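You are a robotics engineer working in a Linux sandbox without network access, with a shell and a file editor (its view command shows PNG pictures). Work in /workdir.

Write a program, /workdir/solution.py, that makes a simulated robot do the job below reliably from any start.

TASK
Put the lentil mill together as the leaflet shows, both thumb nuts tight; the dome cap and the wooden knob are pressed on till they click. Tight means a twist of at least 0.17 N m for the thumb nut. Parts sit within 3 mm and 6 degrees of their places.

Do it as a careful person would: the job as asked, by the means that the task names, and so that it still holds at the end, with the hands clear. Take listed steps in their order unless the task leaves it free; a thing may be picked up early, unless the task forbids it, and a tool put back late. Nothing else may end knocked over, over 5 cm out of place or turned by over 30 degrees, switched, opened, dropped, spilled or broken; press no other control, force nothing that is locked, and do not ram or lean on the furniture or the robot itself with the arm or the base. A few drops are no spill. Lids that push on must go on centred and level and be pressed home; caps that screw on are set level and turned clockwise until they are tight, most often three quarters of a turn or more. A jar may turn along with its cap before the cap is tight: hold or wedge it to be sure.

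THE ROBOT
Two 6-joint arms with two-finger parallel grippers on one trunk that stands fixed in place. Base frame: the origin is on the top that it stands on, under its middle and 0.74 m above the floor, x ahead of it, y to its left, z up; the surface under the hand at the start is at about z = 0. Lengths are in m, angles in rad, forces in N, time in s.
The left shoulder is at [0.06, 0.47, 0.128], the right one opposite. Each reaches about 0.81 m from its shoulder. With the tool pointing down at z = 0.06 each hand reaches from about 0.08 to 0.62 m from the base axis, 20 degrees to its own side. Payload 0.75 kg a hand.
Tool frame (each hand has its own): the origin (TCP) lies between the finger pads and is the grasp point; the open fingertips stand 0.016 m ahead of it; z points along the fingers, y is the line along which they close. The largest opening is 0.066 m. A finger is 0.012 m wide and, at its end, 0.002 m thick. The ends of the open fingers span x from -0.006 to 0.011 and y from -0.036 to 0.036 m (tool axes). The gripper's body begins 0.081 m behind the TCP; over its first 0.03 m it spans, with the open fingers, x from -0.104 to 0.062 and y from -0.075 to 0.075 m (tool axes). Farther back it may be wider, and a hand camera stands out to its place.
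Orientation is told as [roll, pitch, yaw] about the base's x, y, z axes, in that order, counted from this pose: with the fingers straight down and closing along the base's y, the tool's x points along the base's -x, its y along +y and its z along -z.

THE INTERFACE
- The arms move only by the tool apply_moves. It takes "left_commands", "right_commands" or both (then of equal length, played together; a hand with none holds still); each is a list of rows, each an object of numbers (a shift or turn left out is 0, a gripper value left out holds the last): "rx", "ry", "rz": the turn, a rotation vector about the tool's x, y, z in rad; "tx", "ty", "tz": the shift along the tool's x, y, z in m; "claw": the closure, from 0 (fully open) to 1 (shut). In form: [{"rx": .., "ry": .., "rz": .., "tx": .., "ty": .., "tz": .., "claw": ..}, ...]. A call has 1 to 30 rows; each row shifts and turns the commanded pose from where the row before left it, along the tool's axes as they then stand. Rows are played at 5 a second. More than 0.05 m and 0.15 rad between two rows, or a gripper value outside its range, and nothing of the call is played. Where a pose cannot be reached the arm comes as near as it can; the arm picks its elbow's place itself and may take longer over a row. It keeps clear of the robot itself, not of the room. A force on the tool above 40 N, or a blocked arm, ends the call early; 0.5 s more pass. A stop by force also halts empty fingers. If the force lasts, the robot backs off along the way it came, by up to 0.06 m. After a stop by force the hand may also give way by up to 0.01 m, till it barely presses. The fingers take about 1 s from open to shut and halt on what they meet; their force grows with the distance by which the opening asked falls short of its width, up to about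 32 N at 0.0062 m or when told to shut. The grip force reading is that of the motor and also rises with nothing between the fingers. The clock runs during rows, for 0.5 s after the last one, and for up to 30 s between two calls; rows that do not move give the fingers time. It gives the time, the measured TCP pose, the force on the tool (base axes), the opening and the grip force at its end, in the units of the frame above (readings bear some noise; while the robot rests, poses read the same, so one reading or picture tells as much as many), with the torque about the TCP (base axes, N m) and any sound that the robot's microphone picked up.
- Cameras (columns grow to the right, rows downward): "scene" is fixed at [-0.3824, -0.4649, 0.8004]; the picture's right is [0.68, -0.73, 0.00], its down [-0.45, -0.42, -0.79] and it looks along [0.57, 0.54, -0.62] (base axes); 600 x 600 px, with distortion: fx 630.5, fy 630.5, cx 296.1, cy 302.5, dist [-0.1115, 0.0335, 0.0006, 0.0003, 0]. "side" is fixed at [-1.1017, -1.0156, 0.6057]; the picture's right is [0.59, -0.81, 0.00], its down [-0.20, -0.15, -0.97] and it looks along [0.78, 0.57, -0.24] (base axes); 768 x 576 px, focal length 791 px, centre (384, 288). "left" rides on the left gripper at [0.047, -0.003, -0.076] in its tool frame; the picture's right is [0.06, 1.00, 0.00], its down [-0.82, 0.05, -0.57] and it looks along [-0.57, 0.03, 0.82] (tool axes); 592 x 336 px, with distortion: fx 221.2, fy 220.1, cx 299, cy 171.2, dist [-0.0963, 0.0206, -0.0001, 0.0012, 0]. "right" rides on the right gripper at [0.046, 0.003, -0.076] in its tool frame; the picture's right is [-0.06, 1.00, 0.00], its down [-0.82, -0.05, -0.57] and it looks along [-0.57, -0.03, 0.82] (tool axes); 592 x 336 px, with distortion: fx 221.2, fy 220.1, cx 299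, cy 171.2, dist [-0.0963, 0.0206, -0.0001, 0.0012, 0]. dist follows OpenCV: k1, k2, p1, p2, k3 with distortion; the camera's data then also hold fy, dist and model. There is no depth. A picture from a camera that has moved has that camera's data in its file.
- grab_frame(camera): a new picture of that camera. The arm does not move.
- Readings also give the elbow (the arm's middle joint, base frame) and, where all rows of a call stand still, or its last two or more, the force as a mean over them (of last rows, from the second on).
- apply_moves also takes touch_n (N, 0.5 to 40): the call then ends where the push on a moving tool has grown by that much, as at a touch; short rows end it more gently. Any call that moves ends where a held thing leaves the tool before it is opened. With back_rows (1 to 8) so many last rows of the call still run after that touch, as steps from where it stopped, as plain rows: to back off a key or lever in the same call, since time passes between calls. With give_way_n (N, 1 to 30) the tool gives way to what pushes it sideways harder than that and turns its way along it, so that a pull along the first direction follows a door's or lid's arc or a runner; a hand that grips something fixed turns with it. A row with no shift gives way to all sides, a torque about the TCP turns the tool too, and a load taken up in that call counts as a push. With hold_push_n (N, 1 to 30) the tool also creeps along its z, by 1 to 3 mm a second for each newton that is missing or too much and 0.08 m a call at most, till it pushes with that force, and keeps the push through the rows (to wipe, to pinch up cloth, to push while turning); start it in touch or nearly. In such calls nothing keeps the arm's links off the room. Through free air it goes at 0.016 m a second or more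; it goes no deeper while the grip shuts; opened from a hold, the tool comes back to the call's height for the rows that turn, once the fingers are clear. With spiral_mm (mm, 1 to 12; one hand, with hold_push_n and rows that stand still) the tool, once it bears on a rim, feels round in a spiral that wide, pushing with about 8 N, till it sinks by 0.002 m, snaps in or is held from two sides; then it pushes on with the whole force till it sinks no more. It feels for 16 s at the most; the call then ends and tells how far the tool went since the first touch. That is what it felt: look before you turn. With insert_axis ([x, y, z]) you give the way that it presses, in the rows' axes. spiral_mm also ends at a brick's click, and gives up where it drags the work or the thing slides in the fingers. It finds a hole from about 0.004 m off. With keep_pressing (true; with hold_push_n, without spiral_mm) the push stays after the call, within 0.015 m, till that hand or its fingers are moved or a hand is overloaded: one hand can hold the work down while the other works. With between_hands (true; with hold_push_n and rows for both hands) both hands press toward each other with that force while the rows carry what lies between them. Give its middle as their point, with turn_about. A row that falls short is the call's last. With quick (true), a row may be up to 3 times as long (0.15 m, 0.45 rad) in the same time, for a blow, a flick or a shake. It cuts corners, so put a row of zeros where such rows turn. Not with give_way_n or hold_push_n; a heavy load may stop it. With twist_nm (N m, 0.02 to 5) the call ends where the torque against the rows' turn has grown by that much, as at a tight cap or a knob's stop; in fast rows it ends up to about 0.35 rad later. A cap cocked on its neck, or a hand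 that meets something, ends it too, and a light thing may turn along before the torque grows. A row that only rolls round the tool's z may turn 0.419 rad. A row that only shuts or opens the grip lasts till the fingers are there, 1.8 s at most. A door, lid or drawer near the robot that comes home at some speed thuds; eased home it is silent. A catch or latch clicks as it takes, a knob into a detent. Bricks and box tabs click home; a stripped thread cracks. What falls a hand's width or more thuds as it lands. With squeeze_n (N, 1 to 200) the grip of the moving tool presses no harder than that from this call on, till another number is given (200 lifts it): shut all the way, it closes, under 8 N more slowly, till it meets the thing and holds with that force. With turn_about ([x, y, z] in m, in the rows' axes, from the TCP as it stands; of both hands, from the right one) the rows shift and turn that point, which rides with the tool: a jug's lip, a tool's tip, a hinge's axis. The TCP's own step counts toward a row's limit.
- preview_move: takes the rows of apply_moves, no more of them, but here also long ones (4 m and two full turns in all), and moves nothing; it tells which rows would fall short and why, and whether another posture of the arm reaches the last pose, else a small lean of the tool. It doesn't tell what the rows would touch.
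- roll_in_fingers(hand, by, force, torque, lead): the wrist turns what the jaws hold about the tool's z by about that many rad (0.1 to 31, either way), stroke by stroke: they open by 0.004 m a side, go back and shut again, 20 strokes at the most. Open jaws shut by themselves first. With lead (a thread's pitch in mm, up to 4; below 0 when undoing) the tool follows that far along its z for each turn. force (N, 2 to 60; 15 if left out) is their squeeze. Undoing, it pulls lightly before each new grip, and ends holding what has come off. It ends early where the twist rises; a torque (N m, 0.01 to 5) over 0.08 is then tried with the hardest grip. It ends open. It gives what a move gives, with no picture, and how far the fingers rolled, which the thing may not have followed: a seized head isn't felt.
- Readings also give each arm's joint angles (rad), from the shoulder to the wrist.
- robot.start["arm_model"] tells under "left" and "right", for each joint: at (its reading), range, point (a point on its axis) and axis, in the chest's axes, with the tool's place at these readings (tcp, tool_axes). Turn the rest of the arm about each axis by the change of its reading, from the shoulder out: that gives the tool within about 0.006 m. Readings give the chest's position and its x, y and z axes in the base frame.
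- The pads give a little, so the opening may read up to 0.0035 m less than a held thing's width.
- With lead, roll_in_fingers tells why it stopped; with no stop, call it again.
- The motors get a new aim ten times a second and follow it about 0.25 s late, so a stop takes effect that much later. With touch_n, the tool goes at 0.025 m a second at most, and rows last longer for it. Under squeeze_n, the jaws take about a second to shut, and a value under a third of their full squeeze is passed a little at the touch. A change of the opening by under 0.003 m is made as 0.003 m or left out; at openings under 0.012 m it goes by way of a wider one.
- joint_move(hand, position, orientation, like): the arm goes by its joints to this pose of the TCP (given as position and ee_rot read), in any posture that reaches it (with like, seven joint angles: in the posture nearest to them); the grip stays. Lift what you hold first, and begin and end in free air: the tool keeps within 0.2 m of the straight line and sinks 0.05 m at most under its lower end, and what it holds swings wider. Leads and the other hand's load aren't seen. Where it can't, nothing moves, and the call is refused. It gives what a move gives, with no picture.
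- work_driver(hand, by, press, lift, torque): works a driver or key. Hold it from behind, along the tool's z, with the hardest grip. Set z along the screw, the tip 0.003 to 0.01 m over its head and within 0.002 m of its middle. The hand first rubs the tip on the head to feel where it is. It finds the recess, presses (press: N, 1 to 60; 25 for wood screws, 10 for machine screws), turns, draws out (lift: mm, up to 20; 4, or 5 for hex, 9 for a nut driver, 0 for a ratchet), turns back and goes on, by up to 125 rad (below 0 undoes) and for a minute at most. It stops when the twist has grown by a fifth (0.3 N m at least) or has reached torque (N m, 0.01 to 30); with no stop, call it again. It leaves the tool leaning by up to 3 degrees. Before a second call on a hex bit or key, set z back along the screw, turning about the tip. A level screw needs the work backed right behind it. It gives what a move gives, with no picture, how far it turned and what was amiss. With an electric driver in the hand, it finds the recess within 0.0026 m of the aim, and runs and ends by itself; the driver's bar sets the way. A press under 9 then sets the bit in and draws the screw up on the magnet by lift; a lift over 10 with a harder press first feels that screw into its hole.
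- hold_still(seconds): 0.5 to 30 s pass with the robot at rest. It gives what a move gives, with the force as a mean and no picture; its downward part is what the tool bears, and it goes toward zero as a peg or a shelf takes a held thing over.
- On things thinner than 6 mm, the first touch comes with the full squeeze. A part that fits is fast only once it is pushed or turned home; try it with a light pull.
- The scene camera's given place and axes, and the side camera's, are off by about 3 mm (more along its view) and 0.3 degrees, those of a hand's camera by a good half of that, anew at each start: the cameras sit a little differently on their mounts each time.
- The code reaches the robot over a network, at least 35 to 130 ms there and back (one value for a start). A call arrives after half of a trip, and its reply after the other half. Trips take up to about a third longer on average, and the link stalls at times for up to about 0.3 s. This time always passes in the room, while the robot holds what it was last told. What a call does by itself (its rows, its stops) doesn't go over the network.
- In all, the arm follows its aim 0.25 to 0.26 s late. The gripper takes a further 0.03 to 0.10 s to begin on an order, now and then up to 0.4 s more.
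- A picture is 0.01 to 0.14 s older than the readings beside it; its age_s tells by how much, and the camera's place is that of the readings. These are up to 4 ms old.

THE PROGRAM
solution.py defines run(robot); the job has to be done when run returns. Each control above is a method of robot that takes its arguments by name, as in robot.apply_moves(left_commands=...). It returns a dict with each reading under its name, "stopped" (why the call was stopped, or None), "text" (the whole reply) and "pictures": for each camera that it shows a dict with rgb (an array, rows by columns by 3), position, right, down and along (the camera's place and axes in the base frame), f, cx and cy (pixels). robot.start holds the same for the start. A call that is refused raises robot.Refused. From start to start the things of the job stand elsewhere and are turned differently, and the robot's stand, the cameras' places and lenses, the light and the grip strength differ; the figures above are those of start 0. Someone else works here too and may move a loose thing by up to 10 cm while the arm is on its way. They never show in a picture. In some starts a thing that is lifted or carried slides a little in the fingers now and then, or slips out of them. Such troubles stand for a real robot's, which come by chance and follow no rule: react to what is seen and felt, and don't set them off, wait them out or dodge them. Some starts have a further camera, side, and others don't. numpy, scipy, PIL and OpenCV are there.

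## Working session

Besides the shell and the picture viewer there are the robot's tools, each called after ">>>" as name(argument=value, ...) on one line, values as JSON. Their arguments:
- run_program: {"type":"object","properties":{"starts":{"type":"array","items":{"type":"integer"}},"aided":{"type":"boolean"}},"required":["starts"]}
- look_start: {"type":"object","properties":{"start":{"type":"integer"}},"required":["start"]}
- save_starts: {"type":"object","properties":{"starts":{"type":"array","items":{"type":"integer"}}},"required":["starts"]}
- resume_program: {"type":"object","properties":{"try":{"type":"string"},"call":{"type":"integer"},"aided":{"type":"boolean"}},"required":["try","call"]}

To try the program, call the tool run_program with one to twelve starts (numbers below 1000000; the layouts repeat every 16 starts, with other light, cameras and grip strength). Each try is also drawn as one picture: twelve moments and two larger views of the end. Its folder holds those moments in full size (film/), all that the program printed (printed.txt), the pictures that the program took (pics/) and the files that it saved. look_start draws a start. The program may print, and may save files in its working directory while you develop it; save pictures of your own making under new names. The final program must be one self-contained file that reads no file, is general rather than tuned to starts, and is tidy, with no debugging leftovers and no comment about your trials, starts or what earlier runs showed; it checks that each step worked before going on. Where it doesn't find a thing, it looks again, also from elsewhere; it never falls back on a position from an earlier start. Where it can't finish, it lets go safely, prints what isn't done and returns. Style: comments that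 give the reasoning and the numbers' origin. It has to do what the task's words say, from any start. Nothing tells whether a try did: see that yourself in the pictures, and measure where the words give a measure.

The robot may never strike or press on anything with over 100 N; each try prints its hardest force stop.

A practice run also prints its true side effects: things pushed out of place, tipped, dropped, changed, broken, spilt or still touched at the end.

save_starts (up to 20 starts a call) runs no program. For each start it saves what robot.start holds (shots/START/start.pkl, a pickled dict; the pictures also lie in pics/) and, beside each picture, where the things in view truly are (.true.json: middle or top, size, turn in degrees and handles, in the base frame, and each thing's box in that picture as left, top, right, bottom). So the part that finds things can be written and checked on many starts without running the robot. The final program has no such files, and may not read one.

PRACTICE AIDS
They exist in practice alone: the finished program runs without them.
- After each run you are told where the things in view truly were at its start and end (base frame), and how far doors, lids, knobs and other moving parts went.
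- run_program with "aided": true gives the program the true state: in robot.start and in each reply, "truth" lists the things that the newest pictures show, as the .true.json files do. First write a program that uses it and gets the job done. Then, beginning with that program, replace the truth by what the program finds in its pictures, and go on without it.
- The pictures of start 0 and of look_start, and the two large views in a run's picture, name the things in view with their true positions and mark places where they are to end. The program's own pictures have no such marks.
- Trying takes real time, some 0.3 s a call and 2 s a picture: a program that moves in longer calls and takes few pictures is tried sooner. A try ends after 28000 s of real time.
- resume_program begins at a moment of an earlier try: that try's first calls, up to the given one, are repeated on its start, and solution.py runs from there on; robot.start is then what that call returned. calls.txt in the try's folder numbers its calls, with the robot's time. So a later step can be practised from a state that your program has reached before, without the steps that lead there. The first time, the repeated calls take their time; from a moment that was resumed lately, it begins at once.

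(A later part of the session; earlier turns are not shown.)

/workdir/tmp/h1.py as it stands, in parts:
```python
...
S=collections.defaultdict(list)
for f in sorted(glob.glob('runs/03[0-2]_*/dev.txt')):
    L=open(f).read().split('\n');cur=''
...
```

>>> run_program(starts=[141,142,143,144,145,146,147,148,149,150,151,152], aided=true)

```text
start 141: the program ran to its end; ended at 677 s after 303 calls; force stops 0; side effects: none; picture: runs/038_start141/film.png
truly, at the start (base frame, m): flour drawer middle [0.207, 0.171, 0.019], turned -62.0 degrees; spindle middle [0.463, -0.079, 0.059], turned -57.0 degrees; cone burr middle [0.416, -0.168, 0.01], turned -68.0 degrees; ring burr middle [0.234, 0.005, 0.01], turned 119.0 degrees; hopper middle [0.265, 0.299, 0.018], turned 9.0 degrees; spacer collar middle [0.155, -0.102, 0.005], turned -14.0 degrees; mill crank middle [0.337, -0.099, 0.013], turned 123.0 degrees; thumb nut middle [0.461, 0.373, 0.008], turned -56.0 degrees; thumb nut middle [0.49, 0.043, 0.008], turned 156.0 degrees; dome cap middle [0.265, -0.093, 0.007], turned -36.0 degrees; wooden knob middle [0.468, -0.154, 0.015], turned 17.0 degrees; spindle block middle [0.463, -0.079, 0.009], turned -57.0 degrees; mill leaflet middle [0.625, 0.099, 0.133], turned -88.0 degrees; red tape gun middle [0.364, -0.365, 0.029], turned 0.0 degrees
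truly, at the end (base frame, m): flour drawer middle [0.326, 0.07, 0.027], turned -91.0 degrees; spindle middle [0.456, 0.002, 0.012], turned -41.0 degrees; cone burr middle [0.416, -0.168, 0.01], turned -68.0 degrees; ring burr middle [0.205, -0.043, 0.01], turned 120.0 degrees; hopper middle [0.265, 0.299, 0.018], turned 9.0 degrees; spacer collar middle [0.155, -0.102, 0.005], turned -14.0 degrees; mill crank middle [0.337, -0.099, 0.013], turned 123.0 degrees; thumb nut middle [0.461, 0.373, 0.008], turned -56.0 degrees; thumb nut middle [0.493, 0.043, 0.008], turned 162.0 degrees; dome cap middle [0.265, -0.093, 0.007], turned -36.0 degrees; wooden knob middle [0.468, -0.154, 0.015], turned 17.0 degrees; wheat box middle [0.382, -0.491, 0.02], turned -92.0 degrees; mung bean box middle [0.308, -0.491, 0.02], turned -88.0 degrees; red tape gun middle [0.364, -0.365, 0.029], turned 0.0 degrees; cress seed box middle [0.456, -0.491, 0.02], turned -94.0 degrees; red pepper tin middle [0.232, -0.491, 0.02], turned -90.0 degrees
truly, parts that move: brown carton left wall turns from 90 (shut) to 0 (open) degrees: 2 at the start, 2 to 2 on the way, 2 at the end; brown carton left top flap turns from 90 (shut) to 0 (open) degrees: 0 at the start, 0 to 0 on the way, 0 at the end; brown carton left bottom flap turns from 90 (shut) to 0 (open) degrees: 0 at the start, 0 to 0 on the way, 0 at the end
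Mishap with the flour drawer: stopped in row 5 (right hand): the held thing left the tool
Mishap with the spindle: dev drop
dev: not found

start 142: the program ran to its end; ended at 634 s after 308 calls; force stops 0; side effects: none; picture: runs/038_start142/film.png
truly, at the start (base frame, m): flour drawer middle [0.203, 0.27, 0.019], turned -90.0 degrees; spindle middle [0.463, -0.051, 0.059], turned -117.0 degrees; cone burr middle [0.223, -0.061, 0.01], turned 110.0 degrees; ring burr middle [0.2, 0.075, 0.01], turned -94.0 degrees; hopper middle [0.235, 0.433, 0.018], turned 85.0 degrees; spacer collar middle [0.228, 0.169, 0.005], turned 51.0 degrees; mill crank middle [0.526, -0.17, 0.013], turned -148.0 degrees; thumb nut middle [0.331, 0.279, 0.008], turned 68.0 degrees; thumb nut middle [0.417, 0.387, 0.008], turned 79.0 degrees; dome cap middle [0.196, -0.163, 0.007], turned -5.0 degrees; wooden knob middle [0.272, -0.215, 0.015], turned -91.0 degrees; spindle block middle [0.463, -0.051, 0.009], turned -117.0 degrees; mill leaflet middle [0.621, 0.153, 0.133], turned -87.0 degrees; red tape gun middle [0.364, -0.315, 0.029], turned 0.0 degrees
truly, at the end (base frame, m): flour drawer middle [0.326, 0.119, 0.027], turned -90.0 degrees; spindle middle [0.438, -0.035, 0.007], turned 152.0 degrees; cone burr middle [0.223, -0.061, 0.01], turned 110.0 degrees; ring burr middle [0.216, 0.021, 0.01], turned -180.0 degrees; hopper middle [0.235, 0.433, 0.018], turned 85.0 degrees; spacer collar middle [0.295, -0.039, 0.005], turned -8.0 degrees; mill crank middle [0.526, -0.17, 0.013], turned -148.0 degrees; thumb nut middle [0.331, 0.279, 0.008], turned 68.0 degrees; thumb nut middle [0.417, 0.387, 0.008], turned 79.0 degrees; dome cap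 middle [0.196, -0.163, 0.007], turned -5.0 degrees; wooden knob middle [0.272, -0.215, 0.015], turned -91.0 degrees; wheat box middle [0.382, -0.441, 0.02], turned -92.0 degrees; mung bean box middle [0.308, -0.441, 0.02], turned -88.0 degrees; cress seed box middle [0.456, -0.441, 0.02], turned -94.0 degrees; red tape gun middle [0.364, -0.315, 0.029], turned 0.0 degrees; red pepper tin middle [0.232, -0.441, 0.02], turned -90.0 degrees
Mishap with the spindle: dev drop
Mishap with the spindle: no grip suits the spindle
Mishap with the spindle: no grip suits the spindle
Mishap with the spindle: no grip suits the spindle
Mishap with the spindle: no grip suits the spindle
Mishap with the spindle: no grip suits the spindle
Mishap with the spindle: no grip suits the spindle
Mishap with the spindle: no grip suits the spindle
Mishap with the spindle: no grip suits the spindle
Mishap with the spindle: no grip suits the spindle
Mishap with the spindle: no grip suits the spindle
Mishap with the spindle: no grip suits the spindle
Giving up: too many mishaps with the spindle
Not fitted: spindle, cone burr, ring burr, hopper, thumb nut, thumb nut, spacer collar, mill crank, dome cap, wooden knob

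start 143: the program ran to its end; ended at 1709 s after 799 calls; force stops 1, the hardest at 49 N; side effects: none; picture: runs/038_start143/film.png
truly, at the start (base frame, m): flour drawer middle [0.21, 0.224, 0.019], turned 2.0 degrees; spindle middle [0.395, -0.07, 0.059], turned -86.0 degrees; cone burr middle [0.375, 0.238, 0.01], turned 65.0 degrees; ring burr middle [0.089, -0.069, 0.01], turned 1.0 degrees; hopper middle [0.273, 0.387, 0.018], turned -97.0 degrees; spacer collar middle [0.167, 0.073, 0.005], turned 146.0 degrees; mill crank middle [0.376, -0.219, 0.013], turned -143.0 degrees; thumb nut middle [0.44, 0.353, 0.008], turned -31.0 degrees; thumb nut middle [0.17, 0.135, 0.008], turned -49.0 degrees; dome cap middle [0.542, -0.194, 0.007], turned 44.0 degrees; wooden knob middle [0.309, -0.148, 0.015], turned -154.0 degrees; spindle block middle [0.395, -0.07, 0.009], turned -86.0 degrees; mill leaflet middle [0.595, 0.098, 0.133], turned -87.0 degrees; red tape gun middle [0.364, -0.365, 0.029], turned 0.0 degrees
truly, at the end (base frame, m): flour drawer middle [0.326, 0.07, 0.027], turned -90.0 degrees; spindle middle [0.345, 0.07, 0.098], turned -87.0 degrees; ring burr middle [0.213, 0.037, 0.01], turned -60.0 degrees; hopper middle [0.273, 0.387, 0.018], turned -97.0 degrees; spacer collar middle [0.215, -0.036, 0.005], turned 86.0 degrees; mill crank middle [0.376, -0.219, 0.013], turned -143.0 degrees; thumb nut middle [0.44, 0.353, 0.008], turned -31.0 degrees; thumb nut middle [0.17, 0.135, 0.008], turned -49.0 degrees; dome cap middle [0.542, -0.194, 0.007], turned 44.0 degrees; wooden knob middle [0.309, -0.148, 0.015], turned -154.0 degrees; wheat box middle [0.382, -0.491, 0.02], turned -92.0 degrees; mung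 bean box middle [0.308, -0.491, 0.02], turned -88.0 degrees; red tape gun middle [0.364, -0.365, 0.029], turned 0.0 degrees; cress seed box middle [0.456, -0.491, 0.02], turned -94.0 degrees; red pepper tin middle [0.232, -0.491, 0.02], turned -90.0 degrees; brown carton left wall middle [0.35, -0.645, 0.011], turned to 2.0 degrees (shut 90.0, open 0.0)
truly, parts that move: brown carton left wall turns from 90 (shut) to 0 (open) degrees: 2 at the start, 2 to 2 on the way, 2 at the end
Mishap with the cone burr: dev drop
Mishap with the cone burr: the cone burr is not where it was
Mishap with the cone burr: the cone burr is not where it was
Mishap with the cone burr: the cone burr is not where it was
Mishap with the cone burr: the cone burr is not where it was
Mishap with the cone burr: stopped in row 4 (right hand): the force on the tool passed its limit at 49 N (the readings are from after the stop)
Mishap with the cone burr: no grip suits the cone burr
Mishap with the cone burr: no grip suits the cone burr
Mishap with the cone burr: the cone burr is not where it was
Mishap with the cone burr: no grip suits the cone burr
dev: not found

start 144: the program ran to its end; ended at 1365 s after 728 calls; force stops 0; side effects: none; picture: runs/038_start144/film.png
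truly, at the start (base frame, m): flour drawer middle [0.232, 0.301, 0.019], turned 39.0 degrees; spindle middle [0.405, -0.025, 0.059], turned -88.0 degrees; cone burr middle [0.136, -0.068, 0.01], turned 87.0 degrees; ring burr middle [0.275, -0.045, 0.01], turned 70.0 degrees; hopper middle [0.475, 0.406, 0.018], turned -176.0 degrees; spacer collar middle [0.122, -0.147, 0.005], turned 171.0 degrees; mill crank middle [0.164, 0.097, 0.013], turned 18.0 degrees; thumb nut middle [0.208, 0.186, 0.008], turned -146.0 degrees; thumb nut middle [0.363, 0.484, 0.008], turned 163.0 degrees; dome cap middle [0.396, -0.205, 0.007], turned -145.0 degrees; wooden knob middle [0.357, -0.094, 0.015], turned -97.0 degrees; mung bean box middle [0.308, -0.441, 0.02], turned -88.0 degrees; red pepper tin middle [0.232, -0.441, 0.02], turned -90.0 degrees; wheat box middle [0.382, -0.441, 0.02], turned -92.0 degrees; brown carton left bottom flap middle [0.258, -0.595, 0.011], turned to 0.0 degrees (shut 90.0, open 0.0); brown carton left wall middle [0.35, -0.595, 0.011], turned to 2.0 degrees (shut 90.0, open 0.0)
truly, at the end (base frame, m): flour drawer middle [0.326, 0.119, 0.027], turned -90.0 degrees; spindle middle [0.345, 0.12, 0.098], turned -90.0 degrees; cone burr middle [0.345, 0.12, 0.076], turned 0.0 degrees; ring burr middle [0.346, 0.12, 0.076], turned 90.0 degrees; hopper middle [0.345, 0.119, 0.104], turned -90.0 degrees; spacer collar middle [0.338, 0.107, 0.096], turned -119.0 degrees; mill crank middle [0.221, 0.022, 0.013], turned -30.0 degrees; thumb nut middle [0.345, 0.19, 0.098], turned 128.0 degrees; thumb nut middle [0.345, 0.05, 0.098], turned 149.0 degrees; dome cap middle [0.396, -0.205, 0.007], turned -145.0 degrees; wooden knob middle [0.357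, -0.094, 0.015], turned -97.0 degrees; wheat box middle [0.382, -0.441, 0.02], turned -92.0 degrees; mung bean box middle [0.308, -0.441, 0.02], turned -88.0 degrees; cress seed box middle [0.456, -0.441, 0.02], turned -94.0 degrees; red tape gun middle [0.364, -0.315, 0.029], turned 0.0 degrees; red pepper tin middle [0.232, -0.441, 0.02], turned -90.0 degrees
truly, parts that move: brown carton left bottom flap turns from 90 (shut) to 0 (open) degrees: 0 at the start, 0 to 0 on the way, 0 at the end; brown carton left wall turns from 90 (shut) to 0 (open) degrees: 2 at the start, 2 to 2 on the way, 2 at the end
Mishap with the thumb nut: dev drop
Mishap with the spacer collar: dev drop
Mishap with the spacer collar: the spacer collar is not on the mill
dev: not found

start 145: the program ran to its end; ended at 1005 s after 517 calls; force stops 0; side effects: none; picture: runs/038_start145/film.png
truly, at the start (base frame, m): flour drawer middle [0.366, 0.301, 0.019], turned -83.0 degrees; spindle middle [0.416, -0.093, 0.059], turned -100.0 degrees; cone burr middle [0.396, -0.167, 0.01], turned 67.0 degrees; ring burr middle [0.181, -0.051, 0.01], turned -142.0 degrees; hopper middle [0.371, 0.438, 0.018], turned 14.0 degrees; spacer collar middle [0.225, 0.045, 0.005], turned -36.0 degrees; mill crank middle [0.283, -0.086, 0.013], turned 12.0 degrees; thumb nut middle [0.204, 0.242, 0.008], turned 60.0 degrees; thumb nut middle [0.195, 0.146, 0.008], turned -59.0 degrees; dome cap middle [0.143, -0.131, 0.007], turned -61.0 degrees; wooden knob middle [0.263, -0.221, 0.015], turned -156.0 degrees; spindle block middle [0.416, -0.093, 0.009], turned -100.0 degrees; mill leaflet middle [0.587, 0.139, 0.133], turned -91.0 degrees; red tape gun middle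 [0.364, -0.365, 0.029], turned 0.0 degrees
truly, at the end (base frame, m): flour drawer middle [0.326, 0.069, 0.027], turned -90.0 degrees; spindle middle [0.345, 0.07, 0.098], turned -82.0 degrees; cone burr middle [0.344, 0.07, 0.076], turned 8.0 degrees; ring burr middle [0.345, 0.07, 0.076], turned -90.0 degrees; hopper middle [0.345, 0.069, 0.104], turned 90.0 degrees; spacer collar middle [0.242, -0.02, 0.005], turned -36.0 degrees; mill crank middle [0.283, -0.086, 0.013], turned 12.0 degrees; thumb nut middle [0.318, -0.008, 0.074], turned -125.0 degrees; thumb nut middle [0.345, 0.14, 0.098], turned -144.0 degrees; dome cap middle [0.143, -0.131, 0.007], turned -61.0 degrees; wooden knob middle [0.263, -0.221, 0.015], turned -156.0 degrees; wheat box middle [0.382, -0.491, 0.02], turned -92.0 degrees; mung bean box middle [0.308, -0.491, 0.02], turned -88.0 degrees; red tape gun middle [0.364, -0.365, 0.029], turned 0.0 degrees; cress seed box middle [0.456, -0.491, 0.02], turned -94.0 degrees; brown carton left wall middle [0.35, -0.645, 0.011], turned to 2.0 degrees (shut 90.0, open 0.0)
truly, parts that move: brown carton left wall turns from 90 (shut) to 0 (open) degrees: 2 at the start, 2 to 2 on the way, 2 at the end
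Mishap with the thumb nut: the nut is not in the fingers
Mishap with the thumb nut: the thumb nut is not on the mill
dev: not found

start 146: the program ran to its end; ended at 657 s after 347 calls; force stops 0; side effects: none; picture: runs/038_start146/film.png
truly, at the start (base frame, m): flour drawer middle [0.192, 0.134, 0.019], turned 3.0 degrees; spindle middle [0.377, -0.127, 0.059], turned -111.0 degrees; cone burr middle [0.268, -0.084, 0.01], turned 51.0 degrees; ring burr middle [0.184, 0.007, 0.01], turned -34.0 degrees; hopper middle [0.254, 0.347, 0.018], turned 147.0 degrees; spacer collar middle [0.429, 0.126, 0.005], turned 83.0 degrees; mill crank middle [0.24, -0.241, 0.013], turned 168.0 degrees; thumb nut middle [0.428, 0.194, 0.008], turned -164.0 degrees; thumb nut middle [0.382, 0.242, 0.008], turned -101.0 degrees; dome cap middle [0.271, -0.13, 0.007], turned -1.0 degrees; wooden knob middle [0.395, -0.25, 0.015], turned 77.0 degrees; spindle block middle [0.377, -0.127, 0.009], turned -111.0 degrees; red tape gun middle [0.364, -0.365, 0.029], turned 0.0 degrees; mill leaflet middle [0.591, 0.018, 0.133], turned -98.0 degrees; mung bean box middle [0.308, -0.491, 0.02], turned -88.0 degrees; wheat box middle [0.382, -0.491, 0.02], turned -92.0 degrees
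truly, at the end (base frame, m): flour drawer middle [0.326, 0.069, 0.027], turned -90.0 degrees; spindle middle [0.345, 0.07, 0.098], turned -90.0 degrees; cone burr middle [0.345, 0.07, 0.076], turned -90.0 degrees; ring burr middle [0.346, 0.07, 0.076], turned 90.0 degrees; hopper middle [0.337, 0.217, 0.023], turned 141.0 degrees; spacer collar middle [0.429, 0.126, 0.005], turned 83.0 degrees; mill crank middle [0.24, -0.241, 0.013], turned 168.0 degrees; thumb nut middle [0.428, 0.194, 0.008], turned -164.0 degrees; thumb nut middle [0.408, 0.259, 0.01], turned -117.0 degrees; dome cap middle [0.271, -0.13, 0.007], turned -1.0 degrees; wooden knob middle [0.395, -0.25, 0.015], turned 77.0 degrees; wheat box middle [0.382, -0.491, 0.02], turned -92.0 degrees; mung bean box middle [0.308, -0.491, 0.02], turned -88.0 degrees; red tape gun middle [0.364, -0.365, 0.029], turned 0.0 degrees; cress seed box middle [0.456, -0.491, 0.02], turned -94.0 degrees; red pepper tin middle [0.232, -0.491, 0.02], turned -90.0 degrees
Mishap with the hopper: dev drop
dev: not found

start 147: the program ran to its end; ended at 1491 s after 796 calls; force stops 0; side effects: none; picture: runs/038_start147/film.png
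truly, at the start (base frame, m): flour drawer middle [0.236, 0.251, 0.019], turned -106.0 degrees; spindle middle [0.288, -0.087, 0.059], turned -88.0 degrees; cone burr middle [0.23, 0.014, 0.01], turned 3.0 degrees; ring burr middle [0.33, -0.258, 0.01], turned 80.0 degrees; hopper middle [0.412, 0.326, 0.018], turned 1.0 degrees; spacer collar middle [0.47, -0.198, 0.005], turned -4.0 degrees; mill crank middle [0.185, 0.074, 0.013], turned 95.0 degrees; thumb nut middle [0.45, 0.204, 0.008], turned 112.0 degrees; thumb nut middle [0.462, 0.132, 0.008], turned -93.0 degrees; dome cap middle [0.392, -0.076, 0.007], turned -164.0 degrees; wooden knob middle [0.239, -0.156, 0.015], turned -104.0 degrees; mung bean box middle [0.308, -0.491, 0.02], turned -88.0 degrees; red pepper tin middle [0.232, -0.491, 0.02], turned -90.0 degrees; wheat box middle [0.382, -0.491, 0.02], turned -92.0 degrees; red tape gun middle [0.364, -0.365, 0.029], turned 0.0 degrees; cress seed box middle [0.456, -0.491, 0.02], turned -94.0 degrees
truly, at the end (base frame, m): flour drawer middle [0.325, 0.07, 0.027], turned -91.0 degrees; spindle middle [0.345, 0.069, 0.098], turned -88.0 degrees; cone burr middle [0.345, 0.07, 0.076], turned 1.0 degrees; ring burr middle [0.346, 0.07, 0.076], turned -90.0 degrees; hopper middle [0.346, 0.07, 0.104], turned 90.0 degrees; spacer collar middle [0.346, 0.069, 0.127], turned -168.0 degrees; mill crank middle [0.346, 0.037, 0.143], turned -90.0 degrees; thumb nut middle [0.345, 0.0, 0.098], turned -16.0 degrees; thumb nut middle [0.345, 0.14, 0.098], turned -174.0 degrees; dome cap middle [0.346, 0.069, 0.152], turned 34.0 degrees; wooden knob middle [0.346, 0.004, 0.155], turned -5.0 degrees; wheat box middle [0.382, -0.491, 0.02], turned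 -92.0 degrees; red tape gun middle [0.364, -0.365, 0.029], turned 0.0 degrees; mung bean box middle [0.308, -0.491, 0.02], turned -88.0 degrees; cress seed box middle [0.456, -0.491, 0.02], turned -94.0 degrees; red pepper tin middle [0.232, -0.491, 0.02], turned -90.0 degrees
truly, parts that move: brown carton left bottom flap turns from 90 (shut) to 0 (open) degrees: 0 at the start, 0 to 0 on the way, 0 at the end
Mishap with the ring burr: the ring burr is not where it was
Mishap with the ring burr: dev drop
Mishap with the hopper: dev drop
The mill is put together.

start 148: the program ran to its end; ended at 689 s after 304 calls; force stops 0; side effects: none; picture: runs/038_start148/film.png
truly, at the start (base frame, m): flour drawer middle [0.212, 0.166, 0.019], turned -168.0 degrees; spindle middle [0.436, -0.083, 0.059], turned -107.0 degrees; cone burr middle [0.136, 0.05, 0.01], turned -53.0 degrees; ring burr middle [0.255, -0.099, 0.01], turned -169.0 degrees; hopper middle [0.238, 0.349, 0.018], turned -34.0 degrees; spacer collar middle [0.375, -0.27, 0.005], turned -171.0 degrees; mill crank middle [0.148, -0.16, 0.013], turned 92.0 degrees; thumb nut middle [0.447, 0.194, 0.008], turned 62.0 degrees; thumb nut middle [0.242, 0.062, 0.008], turned 110.0 degrees; dome cap middle [0.449, 0.135, 0.007], turned 3.0 degrees; wooden knob middle [0.318, -0.072, 0.015], turned -24.0 degrees; spindle block middle [0.436, -0.083, 0.009], turned -107.0 degrees; mill leaflet middle [0.584, 0.121, 0.133], turned -89.0 degrees; red tape gun middle [0.364, -0.365, 0.029], turned 0.0 degrees
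truly, at the end (base frame, m): flour drawer middle [0.326, 0.07, 0.027], turned -90.0 degrees; spindle middle [0.377, -0.003, 0.072], turned -164.0 degrees; cone burr middle [0.136, 0.05, 0.01], turned -53.0 degrees; ring burr middle [0.255, -0.099, 0.01], turned -169.0 degrees; hopper middle [0.238, 0.349, 0.018], turned -34.0 degrees; spacer collar middle [0.375, -0.27, 0.005], turned -171.0 degrees; mill crank middle [0.148, -0.16, 0.013], turned 92.0 degrees; thumb nut middle [0.447, 0.194, 0.008], turned 62.0 degrees; thumb nut middle [0.167, 0.006, 0.008], turned 106.0 degrees; dome cap middle [0.214, 0.041, 0.007], turned 66.0 degrees; wooden knob middle [0.318, -0.072, 0.015], turned -24.0 degrees; wheat box middle [0.382, -0.491, 0.02], turned -92.0 degrees; red tape gun middle [0.364, -0.365, 0.029], turned 0.0 degrees; mung bean box middle [0.308, -0.491, 0.02], turned -88.0 degrees; cress seed box middle [0.456, -0.491, 0.02], turned -94.0 degrees; red pepper tin middle [0.232, -0.491, 0.02], turned -90.0 degrees
Mishap with the flour drawer: the thumb nut is not where it was
Mishap with the spindle: dev drop
Mishap with the spindle: no grip suits the spindle
dev: not found

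start 149: the program ran to its end; ended at 1361 s after 723 calls; force stops 0; side effects: none; picture: runs/038_start149/film.png
truly, at the start (base frame, m): flour drawer middle [0.187, 0.189, 0.019], turned -106.0 degrees; spindle middle [0.404, -0.115, 0.059], turned -63.0 degrees; cone burr middle [0.438, 0.117, 0.01], turned 85.0 degrees; ring burr middle [0.097, 0.025, 0.01], turned -84.0 degrees; hopper middle [0.338, 0.375, 0.018], turned -124.0 degrees; spacer collar middle [0.249, -0.02, 0.005], turned 177.0 degrees; mill crank middle [0.293, -0.204, 0.013], turned 92.0 degrees; thumb nut middle [0.288, 0.225, 0.008], turned 163.0 degrees; thumb nut middle [0.195, -0.012, 0.008], turned -151.0 degrees; dome cap middle [0.527, -0.212, 0.007], turned 142.0 degrees; wooden knob middle [0.357, -0.213, 0.015], turned -6.0 degrees; spindle block middle [0.404, -0.115, 0.009], turned -63.0 degrees; mill leaflet middle [0.62, 0.122, 0.133], turned -89.0 degrees; red tape gun middle [0.364, -0.365, 0.029], turned 0.0 degrees
truly, at the end (base frame, m): flour drawer middle [0.326, 0.069, 0.027], turned -90.0 degrees; spindle middle [0.344, 0.07, 0.098], turned -89.0 degrees; cone burr middle [0.344, 0.07, 0.076], turned 1.0 degrees; ring burr middle [0.345, 0.07, 0.076], turned 90.0 degrees; hopper middle [0.344, 0.07, 0.104], turned -90.0 degrees; spacer collar middle [0.344, 0.07, 0.128], turned 103.0 degrees; mill crank middle [0.344, 0.037, 0.143], turned -89.0 degrees; thumb nut middle [0.345, 0.14, 0.098], turned 80.0 degrees; thumb nut middle [0.345, 0.0, 0.098], turned -167.0 degrees; dome cap middle [0.343, 0.069, 0.152], turned 7.0 degrees; wooden knob middle [0.345, 0.004, 0.155], turned 11.0 degrees; wheat box middle [0.382, -0.491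, 0.02], turned -92.0 degrees; red tape gun middle [0.364, -0.365, 0.029], turned 0.0 degrees; mung bean box middle [0.308, -0.491, 0.02], turned -88.0 degrees; cress seed box middle [0.456, -0.491, 0.02], turned -94.0 degrees; red pepper tin middle [0.232, -0.491, 0.02], turned -90.0 degrees
Mishap with the cone burr: dev drop
Mishap with the thumb nut: dev drop
The mill is put together.

start 150: the program ran to its end; ended at 908 s after 452 calls; force stops 0; side effects: none; picture: runs/038_start150/film.png
truly, at the start (base frame, m): flour drawer middle [0.188, 0.213, 0.019], turned 44.0 degrees; spindle middle [0.446, -0.087, 0.059], turned -110.0 degrees; cone burr middle [0.29, -0.204, 0.01], turned 121.0 degrees; ring burr middle [0.213, -0.078, 0.01], turned -31.0 degrees; hopper middle [0.458, 0.378, 0.018], turned -100.0 degrees; spacer collar middle [0.235, -0.195, 0.005], turned 108.0 degrees; mill crank middle [0.435, -0.242, 0.013], turned -90.0 degrees; thumb nut middle [0.191, 0.327, 0.008], turned 25.0 degrees; thumb nut middle [0.205, 0.008, 0.008], turned 106.0 degrees; dome cap middle [0.215, -0.152, 0.007], turned 60.0 degrees; wooden knob middle [0.451, 0.03, 0.015], turned 7.0 degrees; spindle block middle [0.446, -0.087, 0.009], turned -110.0 degrees; mill leaflet middle [0.616, 0.02, 0.133], turned -89.0 degrees; red tape gun middle [0.364, -0.365, 0.029], turned 0.0 degrees
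truly, at the end (base frame, m): flour drawer middle [0.326, 0.069, 0.027], turned -90.0 degrees; spindle middle [0.345, 0.07, 0.098], turned -90.0 degrees; cone burr middle [0.346, 0.07, 0.076], turned 180.0 degrees; ring burr middle [0.346, 0.07, 0.076], turned 90.0 degrees; hopper middle [0.42, 0.204, 0.022], turned -91.0 degrees; spacer collar middle [0.235, -0.195, 0.005], turned 108.0 degrees; mill crank middle [0.435, -0.242, 0.013], turned -90.0 degrees; thumb nut middle [0.191, 0.327, 0.008], turned 25.0 degrees; thumb nut middle [0.205, 0.008, 0.008], turned 106.0 degrees; dome cap middle [0.215, -0.152, 0.007], turned 60.0 degrees; wooden knob middle [0.451, 0.03, 0.015], turned 7.0 degrees; wheat box middle [0.382, -0.491, 0.02], turned -92.0 degrees; red tape gun middle [0.364, -0.365, 0.029], turned 0.0 degrees; mung bean box middle [0.308, -0.491, 0.02], turned -88.0 degrees; cress seed box middle [0.456, -0.491, 0.02], turned -94.0 degrees; red pepper tin middle [0.232, -0.491, 0.02], turned -90.0 degrees
Mishap with the spindle: dev drop
Mishap with the ring burr: dev drop
Mishap with the hopper: dev drop
dev: not found

start 151: the program ran to its end; ended at 1555 s after 845 calls; force stops 0; side effects: none; picture: runs/038_start151/film.png
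truly, at the start (base frame, m): flour drawer middle [0.208, 0.161, 0.019], turned -161.0 degrees; spindle middle [0.389, -0.097, 0.059], turned -123.0 degrees; cone burr middle [0.439, 0.088, 0.01], turned -171.0 degrees; ring burr middle [0.205, 0.034, 0.01], turned -83.0 degrees; hopper middle [0.342, 0.331, 0.018], turned -4.0 degrees; spacer collar middle [0.264, -0.253, 0.005], turned -138.0 degrees; mill crank middle [0.383, -0.239, 0.013], turned -29.0 degrees; thumb nut middle [0.324, 0.438, 0.008], turned -154.0 degrees; thumb nut middle [0.396, 0.225, 0.008], turned -39.0 degrees; dome cap middle [0.295, -0.112, 0.007], turned -172.0 degrees; wooden knob middle [0.052, -0.12, 0.015], turned -25.0 degrees; spindle block middle [0.389, -0.097, 0.009], turned -123.0 degrees; mill leaflet middle [0.604, 0.087, 0.133], turned -84.0 degrees; red tape gun middle [0.364, -0.365, 0.029], turned 0.0 degrees
truly, at the end (base frame, m): flour drawer middle [0.326, 0.069, 0.027], turned -90.0 degrees; spindle middle [0.345, 0.07, 0.098], turned -91.0 degrees; cone burr middle [0.345, 0.07, 0.076], turned 89.0 degrees; ring burr middle [0.346, 0.07, 0.076], turned 90.0 degrees; hopper middle [0.346, 0.07, 0.104], turned 90.0 degrees; spacer collar middle [0.345, 0.07, 0.127], turned 30.0 degrees; mill crank middle [0.283, 0.203, 0.01], turned 176.0 degrees; thumb nut middle [0.345, 0.0, 0.098], turned 75.0 degrees; thumb nut middle [0.345, 0.14, 0.098], turned -123.0 degrees; dome cap middle [0.345, 0.07, 0.151], turned -52.0 degrees; wooden knob middle [0.052, -0.12, 0.015], turned -25.0 degrees; wheat box middle [0.382, -0.491, 0.02], turned -92.0 degrees; mung bean box middle [0.308, -0.491, 0.02], turned -88.0 degrees; red tape gun middle [0.364, -0.365, 0.029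], turned 0.0 degrees; cress seed box middle [0.456, -0.491, 0.02], turned -94.0 degrees; red pepper tin middle [0.232, -0.491, 0.02], turned -90.0 degrees
Mishap with the dome cap: dev drop
Mishap with the dome cap: the dome cap is askew
Mishap with the dome cap: stopped in row 9 (left hand): the held thing left the tool
Giving up: too many mishaps with the wooden knob
Not fitted: wooden knob

start 152: the program ran to its end; ended at 2052 s after 1061 calls; force stops 0; side effects: none; picture: runs/038_start152/film.png
truly, at the start (base frame, m): flour drawer middle [0.158, 0.227, 0.019], turned -49.0 degrees; spindle middle [0.307, -0.009, 0.059], turned -108.0 degrees; cone burr middle [0.454, 0.055, 0.01], turned -156.0 degrees; ring burr middle [0.449, 0.17, 0.01], turned 155.0 degrees; hopper middle [0.231, 0.397, 0.018], turned -133.0 degrees; spacer collar middle [0.412, -0.138, 0.005], turned -126.0 degrees; mill crank middle [0.207, -0.014, 0.013], turned -5.0 degrees; thumb nut middle [0.37, 0.372, 0.008], turned -115.0 degrees; thumb nut middle [0.478, 0.26, 0.008], turned -65.0 degrees; dome cap middle [0.206, -0.118, 0.007], turned -128.0 degrees; wooden knob middle [0.181, 0.122, 0.015], turned -169.0 degrees; mung bean box middle [0.308, -0.391, 0.02], turned -88.0 degrees; red pepper tin middle [0.232, -0.391, 0.02], turned -90.0 degrees; brown carton left bottom flap middle [0.258, -0.545, 0.011], turned to 0.0 degrees (shut 90.0, open 0.0); wheat box middle [0.382, -0.391, 0.02], turned -92.0 degrees; brown carton left wall middle [0.35, -0.545, 0.011], turned to 2.0 degrees (shut 90.0, open 0.0)
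truly, at the end (base frame, m): flour drawer middle [0.326, 0.171, 0.027], turned -90.0 degrees; spindle middle [0.345, 0.17, 0.098], turned -90.0 degrees; cone burr middle [0.345, 0.17, 0.076], turned -180.0 degrees; ring burr middle [0.345, 0.17, 0.076], turned 90.0 degrees; hopper middle [0.345, 0.17, 0.104], turned -90.0 degrees; spacer collar middle [0.345, 0.17, 0.127], turned 144.0 degrees; mill crank middle [0.346, 0.138, 0.143], turned -89.0 degrees; thumb nut middle [0.345, 0.24, 0.098], turned 162.0 degrees; thumb nut middle [0.345, 0.1, 0.098], turned 96.0 degrees; dome cap middle [0.345, 0.17, 0.151], turned -52.0 degrees; wooden knob middle [0.317, 0.014, 0.015], turned -94.0 degrees; wheat box middle [0.382, -0.391, 0.02], turned -92.0 degrees; mung bean box middle [0.308, -0.391, 0.02], turned -88.0 degrees; cress seed box middle [0.456, -0.391, 0.02], turned -94.0 degrees; brown carton left wall middle [0.35, -0.545, 0.011], turned to 2.0 degrees (shut 90.0, open 0.0); brown carton left top flap middle [0.442, -0.545, 0.011], turned to 0.0 degrees (shut 90.0, open 0.0)
truly, parts that move: brown carton left bottom flap turns from 90 (shut) to 0 (open) degrees: 0 at the start, 0 to 0 on the way, 0 at the end; brown carton left wall turns from 90 (shut) to 0 (open) degrees: 2 at the start, 2 to 2 on the way, 2 at the end; brown carton left top flap turns from 90 (shut) to 0 (open) degrees: 0 at the start, 0 to 0 on the way, 0 at the end; brown carton front bottom flap turns from 90 (shut) to 0 (open) degrees: 0 at the start, 0 to 0 on the way, 0 at the end
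Mishap with the thumb nut: dev drop
Mishap with the thumb nut: the fingers did not close on the thumb nut
Mishap with the thumb nut: the fingers did not close on the thumb nut
Mishap with the thumb nut: the fingers did not close on the thumb nut
Mishap with the thumb nut: the fingers did not close on the thumb nut
Mishap with the thumb nut: the fingers did not close on the thumb nut
Mishap with the thumb nut: the fingers did not close on the thumb nut
Mishap with the thumb nut: the fingers did not close on the thumb nut
Mishap with the thumb nut: the fingers did not close on the thumb nut
Mishap with the thumb nut: the fingers did not close on the thumb nut
Mishap with the thumb nut: the thumb nut is not on the mill
Mishap with the mill crank: dev drop
Mishap with the mill crank: the mill crank is not where it was
Mishap with the wooden knob: dev drop
A view is left out: no free way for the hand
A view is left out: no free way for the hand
A view is left out: no free way for the hand
dev: not found
```

```bash
cd /workdir && cp old/final_033.py solution.py; grep -n -B42 -A12 "TROUBLE the nut is not in" runs/038_start145/dev.txt | cut -c1-200; grep -H -E "^(TEST|LIES)" runs/038*/dev.txt | sed 's/runs\/038_start//; s/\/dev.txt//' | cut -c1-100
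```

```text
227-   rolled -0.065 0.22 [-2.5  2.2  2.3] 22.1 False
228-   settle 0 [ 1.6 -1.8  2. ]
229-   settle 1 [-0.8  0.   0.5]
230-   regrip 0.07 [-1.2  0.5  0.5] [ 0.9 -0.9  5.7]
231-   !! stopped in row 3 (left hand): the torque grew by the amount asked; the commanded pose is now the measured one
232-   rolled -0.102 -0.24 [ 1.6 -1.7  2.2] 22.1 True
233-   settle 0 [-0.  -1.   1.3]
234-   regrip 0.12 [-0.2 -1.   0.2] [1.6 3.  0.6]
235-   tighten 0.09 0.00 0.05 0.20 0.27 0.06 
236-   rolled -0.229 0.15 [-3.  -0.2  0.5] 22.6 1
237-   settle 0 [ 0.3 -0.8  2.3]
238-   settle 1 [ 0.8 -0.   0.8]
239-   regrip 0.1 [ 0.2  0.5 -1.5] [2.8 5.9 3.7]
240-   tighten 0.09 0.00 0.04 0.22 -0.07 
241-   CHECK thumb nut loose 370
242-STEP thumb nut loose 1 689.0
243-  plan thumb nut 0.603 [array([  0., -45.]), array([   0. , -105.3])]
244-   #65 loose 0.67 147 [297.  234.5  -0. ] 0  T[298, 233, 8] 62 0
245-   arrive [-0.  -1.7  2.2] [-0.6 -4.4 -5.1]
246-   arrive [ 1.2 -0.1  0.4] [-2.3  4.3  2. ]
247-   opening 22.9 23.7 25.5
248-   #66 held 0.7 101 [295.4 233.4  -0.3] 0 [ 0.9 -1.1  0.  -1.2 -0.3 -4.3] T[297, 232, 8] 63 1
249-   CHECK thumb nut held 379
250-ROUND thumb nut held 2 704.1
251-   #67 held 0.79 99 [345.2   2.2 117.1] -60 [ 0.  -0.  -0.2  0.1 -2.8  0.1] T[347, 1, 124] 2 0
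252-   #67 aim 0.54 60 [-0.1 -0.2  0.2  0.1 -0.1 -0.3] 
253-   #68 held 0.8 99 [343.7  -0.4 104.9] -60 [ 0.1  0.  -0.2  0.  -2.2  0. ] T[346, -1, 112] 2 1
254-   #68 aim 0.53 56 [ 0.  -0.1  0.3 -0.1 -0.   0.1] 
255-   settle 0 [ 1.6 -0.9  1.2]
256-   settle 1 [-0.7 -0.8  1.9]
257-   settle 2 [ 0.1  0.6 -0.3]
258-   over [-0.1 -0.7 14.6 -5.  -2.8  2.6]
259-   dipped [  0.8  -2.3  12.9 -13.   -6.1   2.9] [ 3.  -6.6 11.7] 
260-   felt  since the first touch: [-0.0029, -0.0045, -0.0088] | stopped in row 5 (left hand): it sank and bears again, or is held from two sides; the commanded pose is now the measured one
261-   #69 held 0.17 90 [341.4  -7.6  94.3] -61 [-0.   0.2 -0.   0.1  0.   0.1] T[344, -7, 105] 10 46
262-   wiggle 0 [ -1.8  -8.2   4.5 -20.5  -1.2  -7.4] [-3.9  7.6 -2.4]
263-   !! stopped in row 5 (left hand): the torque grew by the amount asked; the commanded pose is now the measured one
264-   rolled 5.752 -0.09 [ 0.9 -1.   1.2] 22.3 True
265-   settle 0 [ 0.3 -1.5  3.6]
266-   settle 1 [-0.5  0.5 -3.4]
267-   settle 2 [0.8 1.1 0.4]
268-   regrip 0.05 [ 0.5  1.6 -1.5] [ 6.7  5.1 -1.4]
269:TROUBLE the nut is not in the fingers ['advance:2863', 'seat_part:2786', 'screw_on:2535', 'regrip:2496']
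270-ROUND thumb nut perched 3 752.1
271-   #70 loose 0.36 141 [342.9   1.7  85.5] -60 [ -0.1   0.9  -3.9 -10.7   0.4  -0.1] T[318, -8, 74] -125 180
272-TROUBLE the thumb nut is not on the mill ['advance:2876', 'take_up_again:2814']
273-ROUND thumb nut missing 4 762.0
274-   search 0 ['thumb nut'] []
275-   tour left [260.   0.] 13.013 25.307
276-LIES thumb nut [-25.3 -78.8  74.1] 180
277-LIES thumb nut [ 1.7 69.2 98.1] 0
278-   search 1 ['thumb nut'] []
279-   tour right [380. -60.] 5.88 16.573
280-   search 2 [] [('thumb nut', 34, 5, 0)]
281-   search 3 ['thumb nut'] []
141:LIES ring burr [-110.   -67.6   10. ] 0
141:LIES ring burr [-137.  -114.6   10. ] 0
141:TEST spindle [ 60.  109.8 203.2] 397.4
141:LIES spindle [114.  -69.6  12. ] 99
142:TEST spindle [-40.   13.6 201.6] 317.4
142:LIES spindle [  89.1 -155.2    7. ] 93
143:TEST cone burr [ 19.   76.7 172.2] 314.6
143:LIES cone burr [ 29.9 112.4  14. ] 17
144:TEST thumb nut [  5.9   1.  218.7] 671.4
144:LIES thumb nut [ 1.9 71.7 98. ] 0
144:LIES thumb nut [-18.1 291.7  11. ] 90
144:LIES thumb nut [-160.1 -158.3    8. ] 0
144:LIES thumb nut [-102.1  -58.3    8. ] 0
144:TEST spacer collar [ -1.8  -2.9 175.9] 1134.2
144:LIES spacer collar [ -5.1 -11.3  96. ] 124
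145:LIES thumb nut [-25.3 -78.8  74.1] 180
145:LIES thumb nut [ 1.7 69.2 98.1] 0
146:TEST hopper [  6.1  83.3 188.3] 435.6
146:LIES hopper [ -3.8 148.7  23.1] 5
147:TEST ring burr [-74.6 -30.8 132.1] 428.9
147:LIES ring burr [-142.9  -21.3   10. ] 0
147:TEST hopper [ 51.  104.9 199.7] 510.4
147:LIES hopper [ 49.1 149.7  22. ] 4
148:TEST spindle [-12.7  34.2 167.7] 278.5
148:LIES spindle [ 26.8 -73.7  72. ] 97
149:TEST cone burr [ 12.8  15.3 189.2] 341.4
149:LIES cone burr [ 98.  113.1   9.9] 0
149:TEST thumb nut [-30.4  37.8 235.3] 534.6
150:TEST spindle [-31.5  57.  206.3] 272.8
150:LIES spindle [  41.2 -184.8    7.1] 93
150:LIES spindle [-165.8   45.2   54.1] 0
150:TEST ring burr [ -72.2 -106.   108.5] 566.2
150:LIES ring burr [ -97.8 -112.8   10.1] 0
150:TEST hopper [ 37.7  69.8 181.8] 682.5
150:LIES hopper [ 74.2 131.2  22.1] 9
151:TEST dome cap [-15.4  -8.7 182.8] 1059.8
151:LIES dome cap [-102.1   20.6    7. ] 0
152:TEST thumb nut [ 23.8  67.6 141.2] 449.2
152:LIES thumb nut [ 3.9 65.7 98. ] 0
152:LIES thumb nut [-176.1  -33.3   11. ] 90
152:LIES thumb nut [-197.1 -114.3    8. ] 0
152:LIES thumb nut [-136.1  -35.3    8. ] 0
152:TEST mill crank [-14.6 -24.7 191.2] 1288.5
152:LIES mill crank [  78.9 -238.3    9. ] 114
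152:LIES mill crank [-193.1  -54.3   10. ] 90
152:LIES mill crank [-141.1 -194.3   10. ] 90
152:LIES mill crank [-200.1  -56.3   13. ] 0
152:TEST wooden knob [-23.2 -89.8 169.8] 1862.4
152:LIES wooden knob [ -24.1 -160.3   15. ] 127
```

```bash
cd /workdir && grep -A75 "^TEST" runs/038_start151/dev.txt | grep -v "CHECK\|arrive\|settle" | cut -c1-190
```

```text
TEST dome cap [-15.4  -8.7 182.8] 1059.8
TROUBLE dev drop ['advance:2863', 'lower:3026', 'lower:2317', 'travel:1442', 'swing:3021']
ROUND dome cap held 3 1061.2
   DROPPED dome cap [339.8  61.6 162.2]
   #94 loose 0.45 68 [347.   67.7 143.4] 0 [ 0.9  1.3 -0.6 -5.4  3.4  0. ] T[244, 87, 7] -172 0
   opening 19.6 17.0 32.7
   #95 held 0.3 68 [346.4  68.6 142.3] 0 [ 1.7 -0.7  0.9 -0.3 -0.3 -0.7] T[244, 87, 7] -172 0
   SLID 0.306 2
   #96 held 0.51 41 [347.4  67.  144.3] 0 [  -1.9    0.    -2.     0.1 -324.1    0.4] T[244, 87, 7] -172 0
TROUBLE the dome cap is askew ['advance:2876', 'take_up_again:2825']
ROUND dome cap held 4 1072.2
   #97 held 0.54 41 [347.5  67.1 144.3] 0 [-0.   0.  -0.   0.   0.1  0.3] T[244, 87, 7] -172 0
   !! stopped in row 9 (left hand): the held thing left the tool; the commanded pose is now the measured one
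TROUBLE stopped in row 9 (left hand): the held thing left the tool; the commanded pose is now the measured one ['take_stock:2856', 'put_aside:2241', 'set_down:2218', 'travel:1442', 'swing:30
ROUND dome cap held 5 1080.7
   DROPPED dome cap [209.1 135.4  56.1]
   search 0 ['dome cap'] []
   tour left [200. 180.] 32.248 31.723
LIES dome cap [-102.1   20.6    7. ] 0
   search 1 [] [('dome cap', 74, 25, 100)]
   search 2 [] [('dome cap', 73, 101, 100)]
   search 3 [] []
found 3 cap(245,82)0.71/1.8 knob(54,-125)0.70/0.4
ROUND dome cap loose 6 1098.1
  plan dome cap 0.535 [array([  5.7, 180. ]), array([  5.7, -60.3])]
   rests [(100, 74, 58), (100, 74, 59), (3, 52, 36)]
   #101 loose 0.74 99 [244.4  84.5  -0. ] 0  T[244, 87, 7] -172 0
   rests [(100, 76, 67), (100, 76, 68), (0, 46, 31)]
   #102 loose 0.76 105 [244.6  84.7  -0.5] 0  T[244, 87, 7] -172 0
   opening 15.8 17.0 33.2
   SLID 0.188 1
   #103 held 0.83 49 [244.7  84.1  -0.2] 0 [-1.2 -1.  -0.7 -0.7  0.3 -2.4] T[244, 87, 7] -172 0
ROUND dome cap held 7 1121.5
   #104 held 0.56 49 [343.6  67.  167. ] 119 [-0.1 -0.1  0.  -0.1 -0.2 -0.5] T[342, 71, 174] -52 0
   #104 aim 0.68 142 [ 0.1  0.1 -0.   0.3 -0.   0.1] 
   #105 held 0.71 50 [346.4  67.2 153.8] 120 [-0.1  0.   0.1  0.1 -0.7  0.2] T[345, 71, 161] -52 0
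   #105 aim 0.68 139 [ 0.  -0.   0.1  0.2 -0.1 -0.1] 
   over [-0.6  0.1 10.8 -1.8 -2.9 -3.1]
   dipped [ 0.2 -1.5  6.3 -3.8 -1.8 -4.6] [-0.5  1.   3.8] 
   felt  since the first touch: [-0.0003, 0.0004, -0.0009] | heard: snap | stopped in row 5 (left hand): it sank and bears again, or is held from two sides; the commanded pose is now the mea
   pressed 8 [ 0.4 -1.4 -0.2 -5.5 -2.8 -3.9] [ 3.  -5.2  3.3]  snap
STEP wooden knob loose 1 1143.8
   #106 crank 0.53 222 [    0.8     0.4     0.4    -6.      2.7 -1438.8] 
ROUND wooden knob loose 2 1147.8
ROUND wooden knob loose 3 1173.7
   #107 crank 0.47 259 [    0.9     0.1     0.1    -3.3     4.1 -1701.7] 
ROUND wooden knob loose 4 1179.8
ROUND wooden knob loose 5 1206.7
   #108 crank 0.47 255 [    1.1     0.1     0.1    -3.9     4.5 -1464.4] 
ROUND wooden knob loose 6 1213.2
ROUND wooden knob loose 7 1241.2
   #109 crank 0.48 225 [    1.2    -0.      0.2    -1.6     5.5 -1674.8] 
ROUND wooden knob loose 8 1247.3
ROUND wooden knob loose 9 1276.0
```

```bash
cd /workdir && grep -h "  wiggle" runs/03[01278]*/dev.txt | tr -d '[]' | awk '{d=sqrt($3*$3+$4*$4); printf "%.1f ", d}' | tr ' ' '\n' | sort -n | tr '\n' ' '; echo; grep -h -B1 "  wiggle" runs/03[01278]*/dev.txt | grep held | awk '{print $3}' | sort -n | tr '\n' ' '
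```

```text
0.0 0.1 0.1 0.1 0.1 0.1 0.1 0.1 0.2 0.2 0.2 0.2 0.2 0.2 0.2 0.3 0.3 0.3 0.3 0.3 0.4 0.4 0.4 0.4 0.4 0.4 0.6 0.6 0.6 0.6 0.6 0.6 0.7 0.7 0.7 0.7 0.7 0.8 0.8 0.8 0.8 0.9 1.0 1.0 1.0 1.0 1.0 1.0 1.1 1.1 1.1 1.1 1.1 1.1 1.1 1.1 1.2 1.2 1.3 1.4 1.4 1.4 1.5 1.5 1.6 1.9 2.2 2.3 2.4 2.8 2.9 3.2 3.9 4.7 6.4 8.4 9.2 
0.17 0.26 0.34 0.37 0.38 0.42 0.43 0.44 0.44 0.46 0.47 0.49 0.5 0.5 0.5 0.5 0.51 0.52 0.52 0.52 0.53 0.54 0.54 0.55 0.56 0.57 0.58 0.58 0.59 0.59 0.59 0.59 0.6 0.6 0.61 0.62 0.62 0.63 0.63 0.64 0.65 0.66 0.66 0.67 0.67 0.67 0.68 0.68 0.69 0.69 0.69 0.7 0.7 0.71 0.71 0.71 0.71 0.71 0.71 0.72 0.72 0.73 0.74 0.74 0.74 0.76 0.76 0.76 0.76 0.77 0.78 0.78 0.78 0.81 0.84 0.84 0.9 
```

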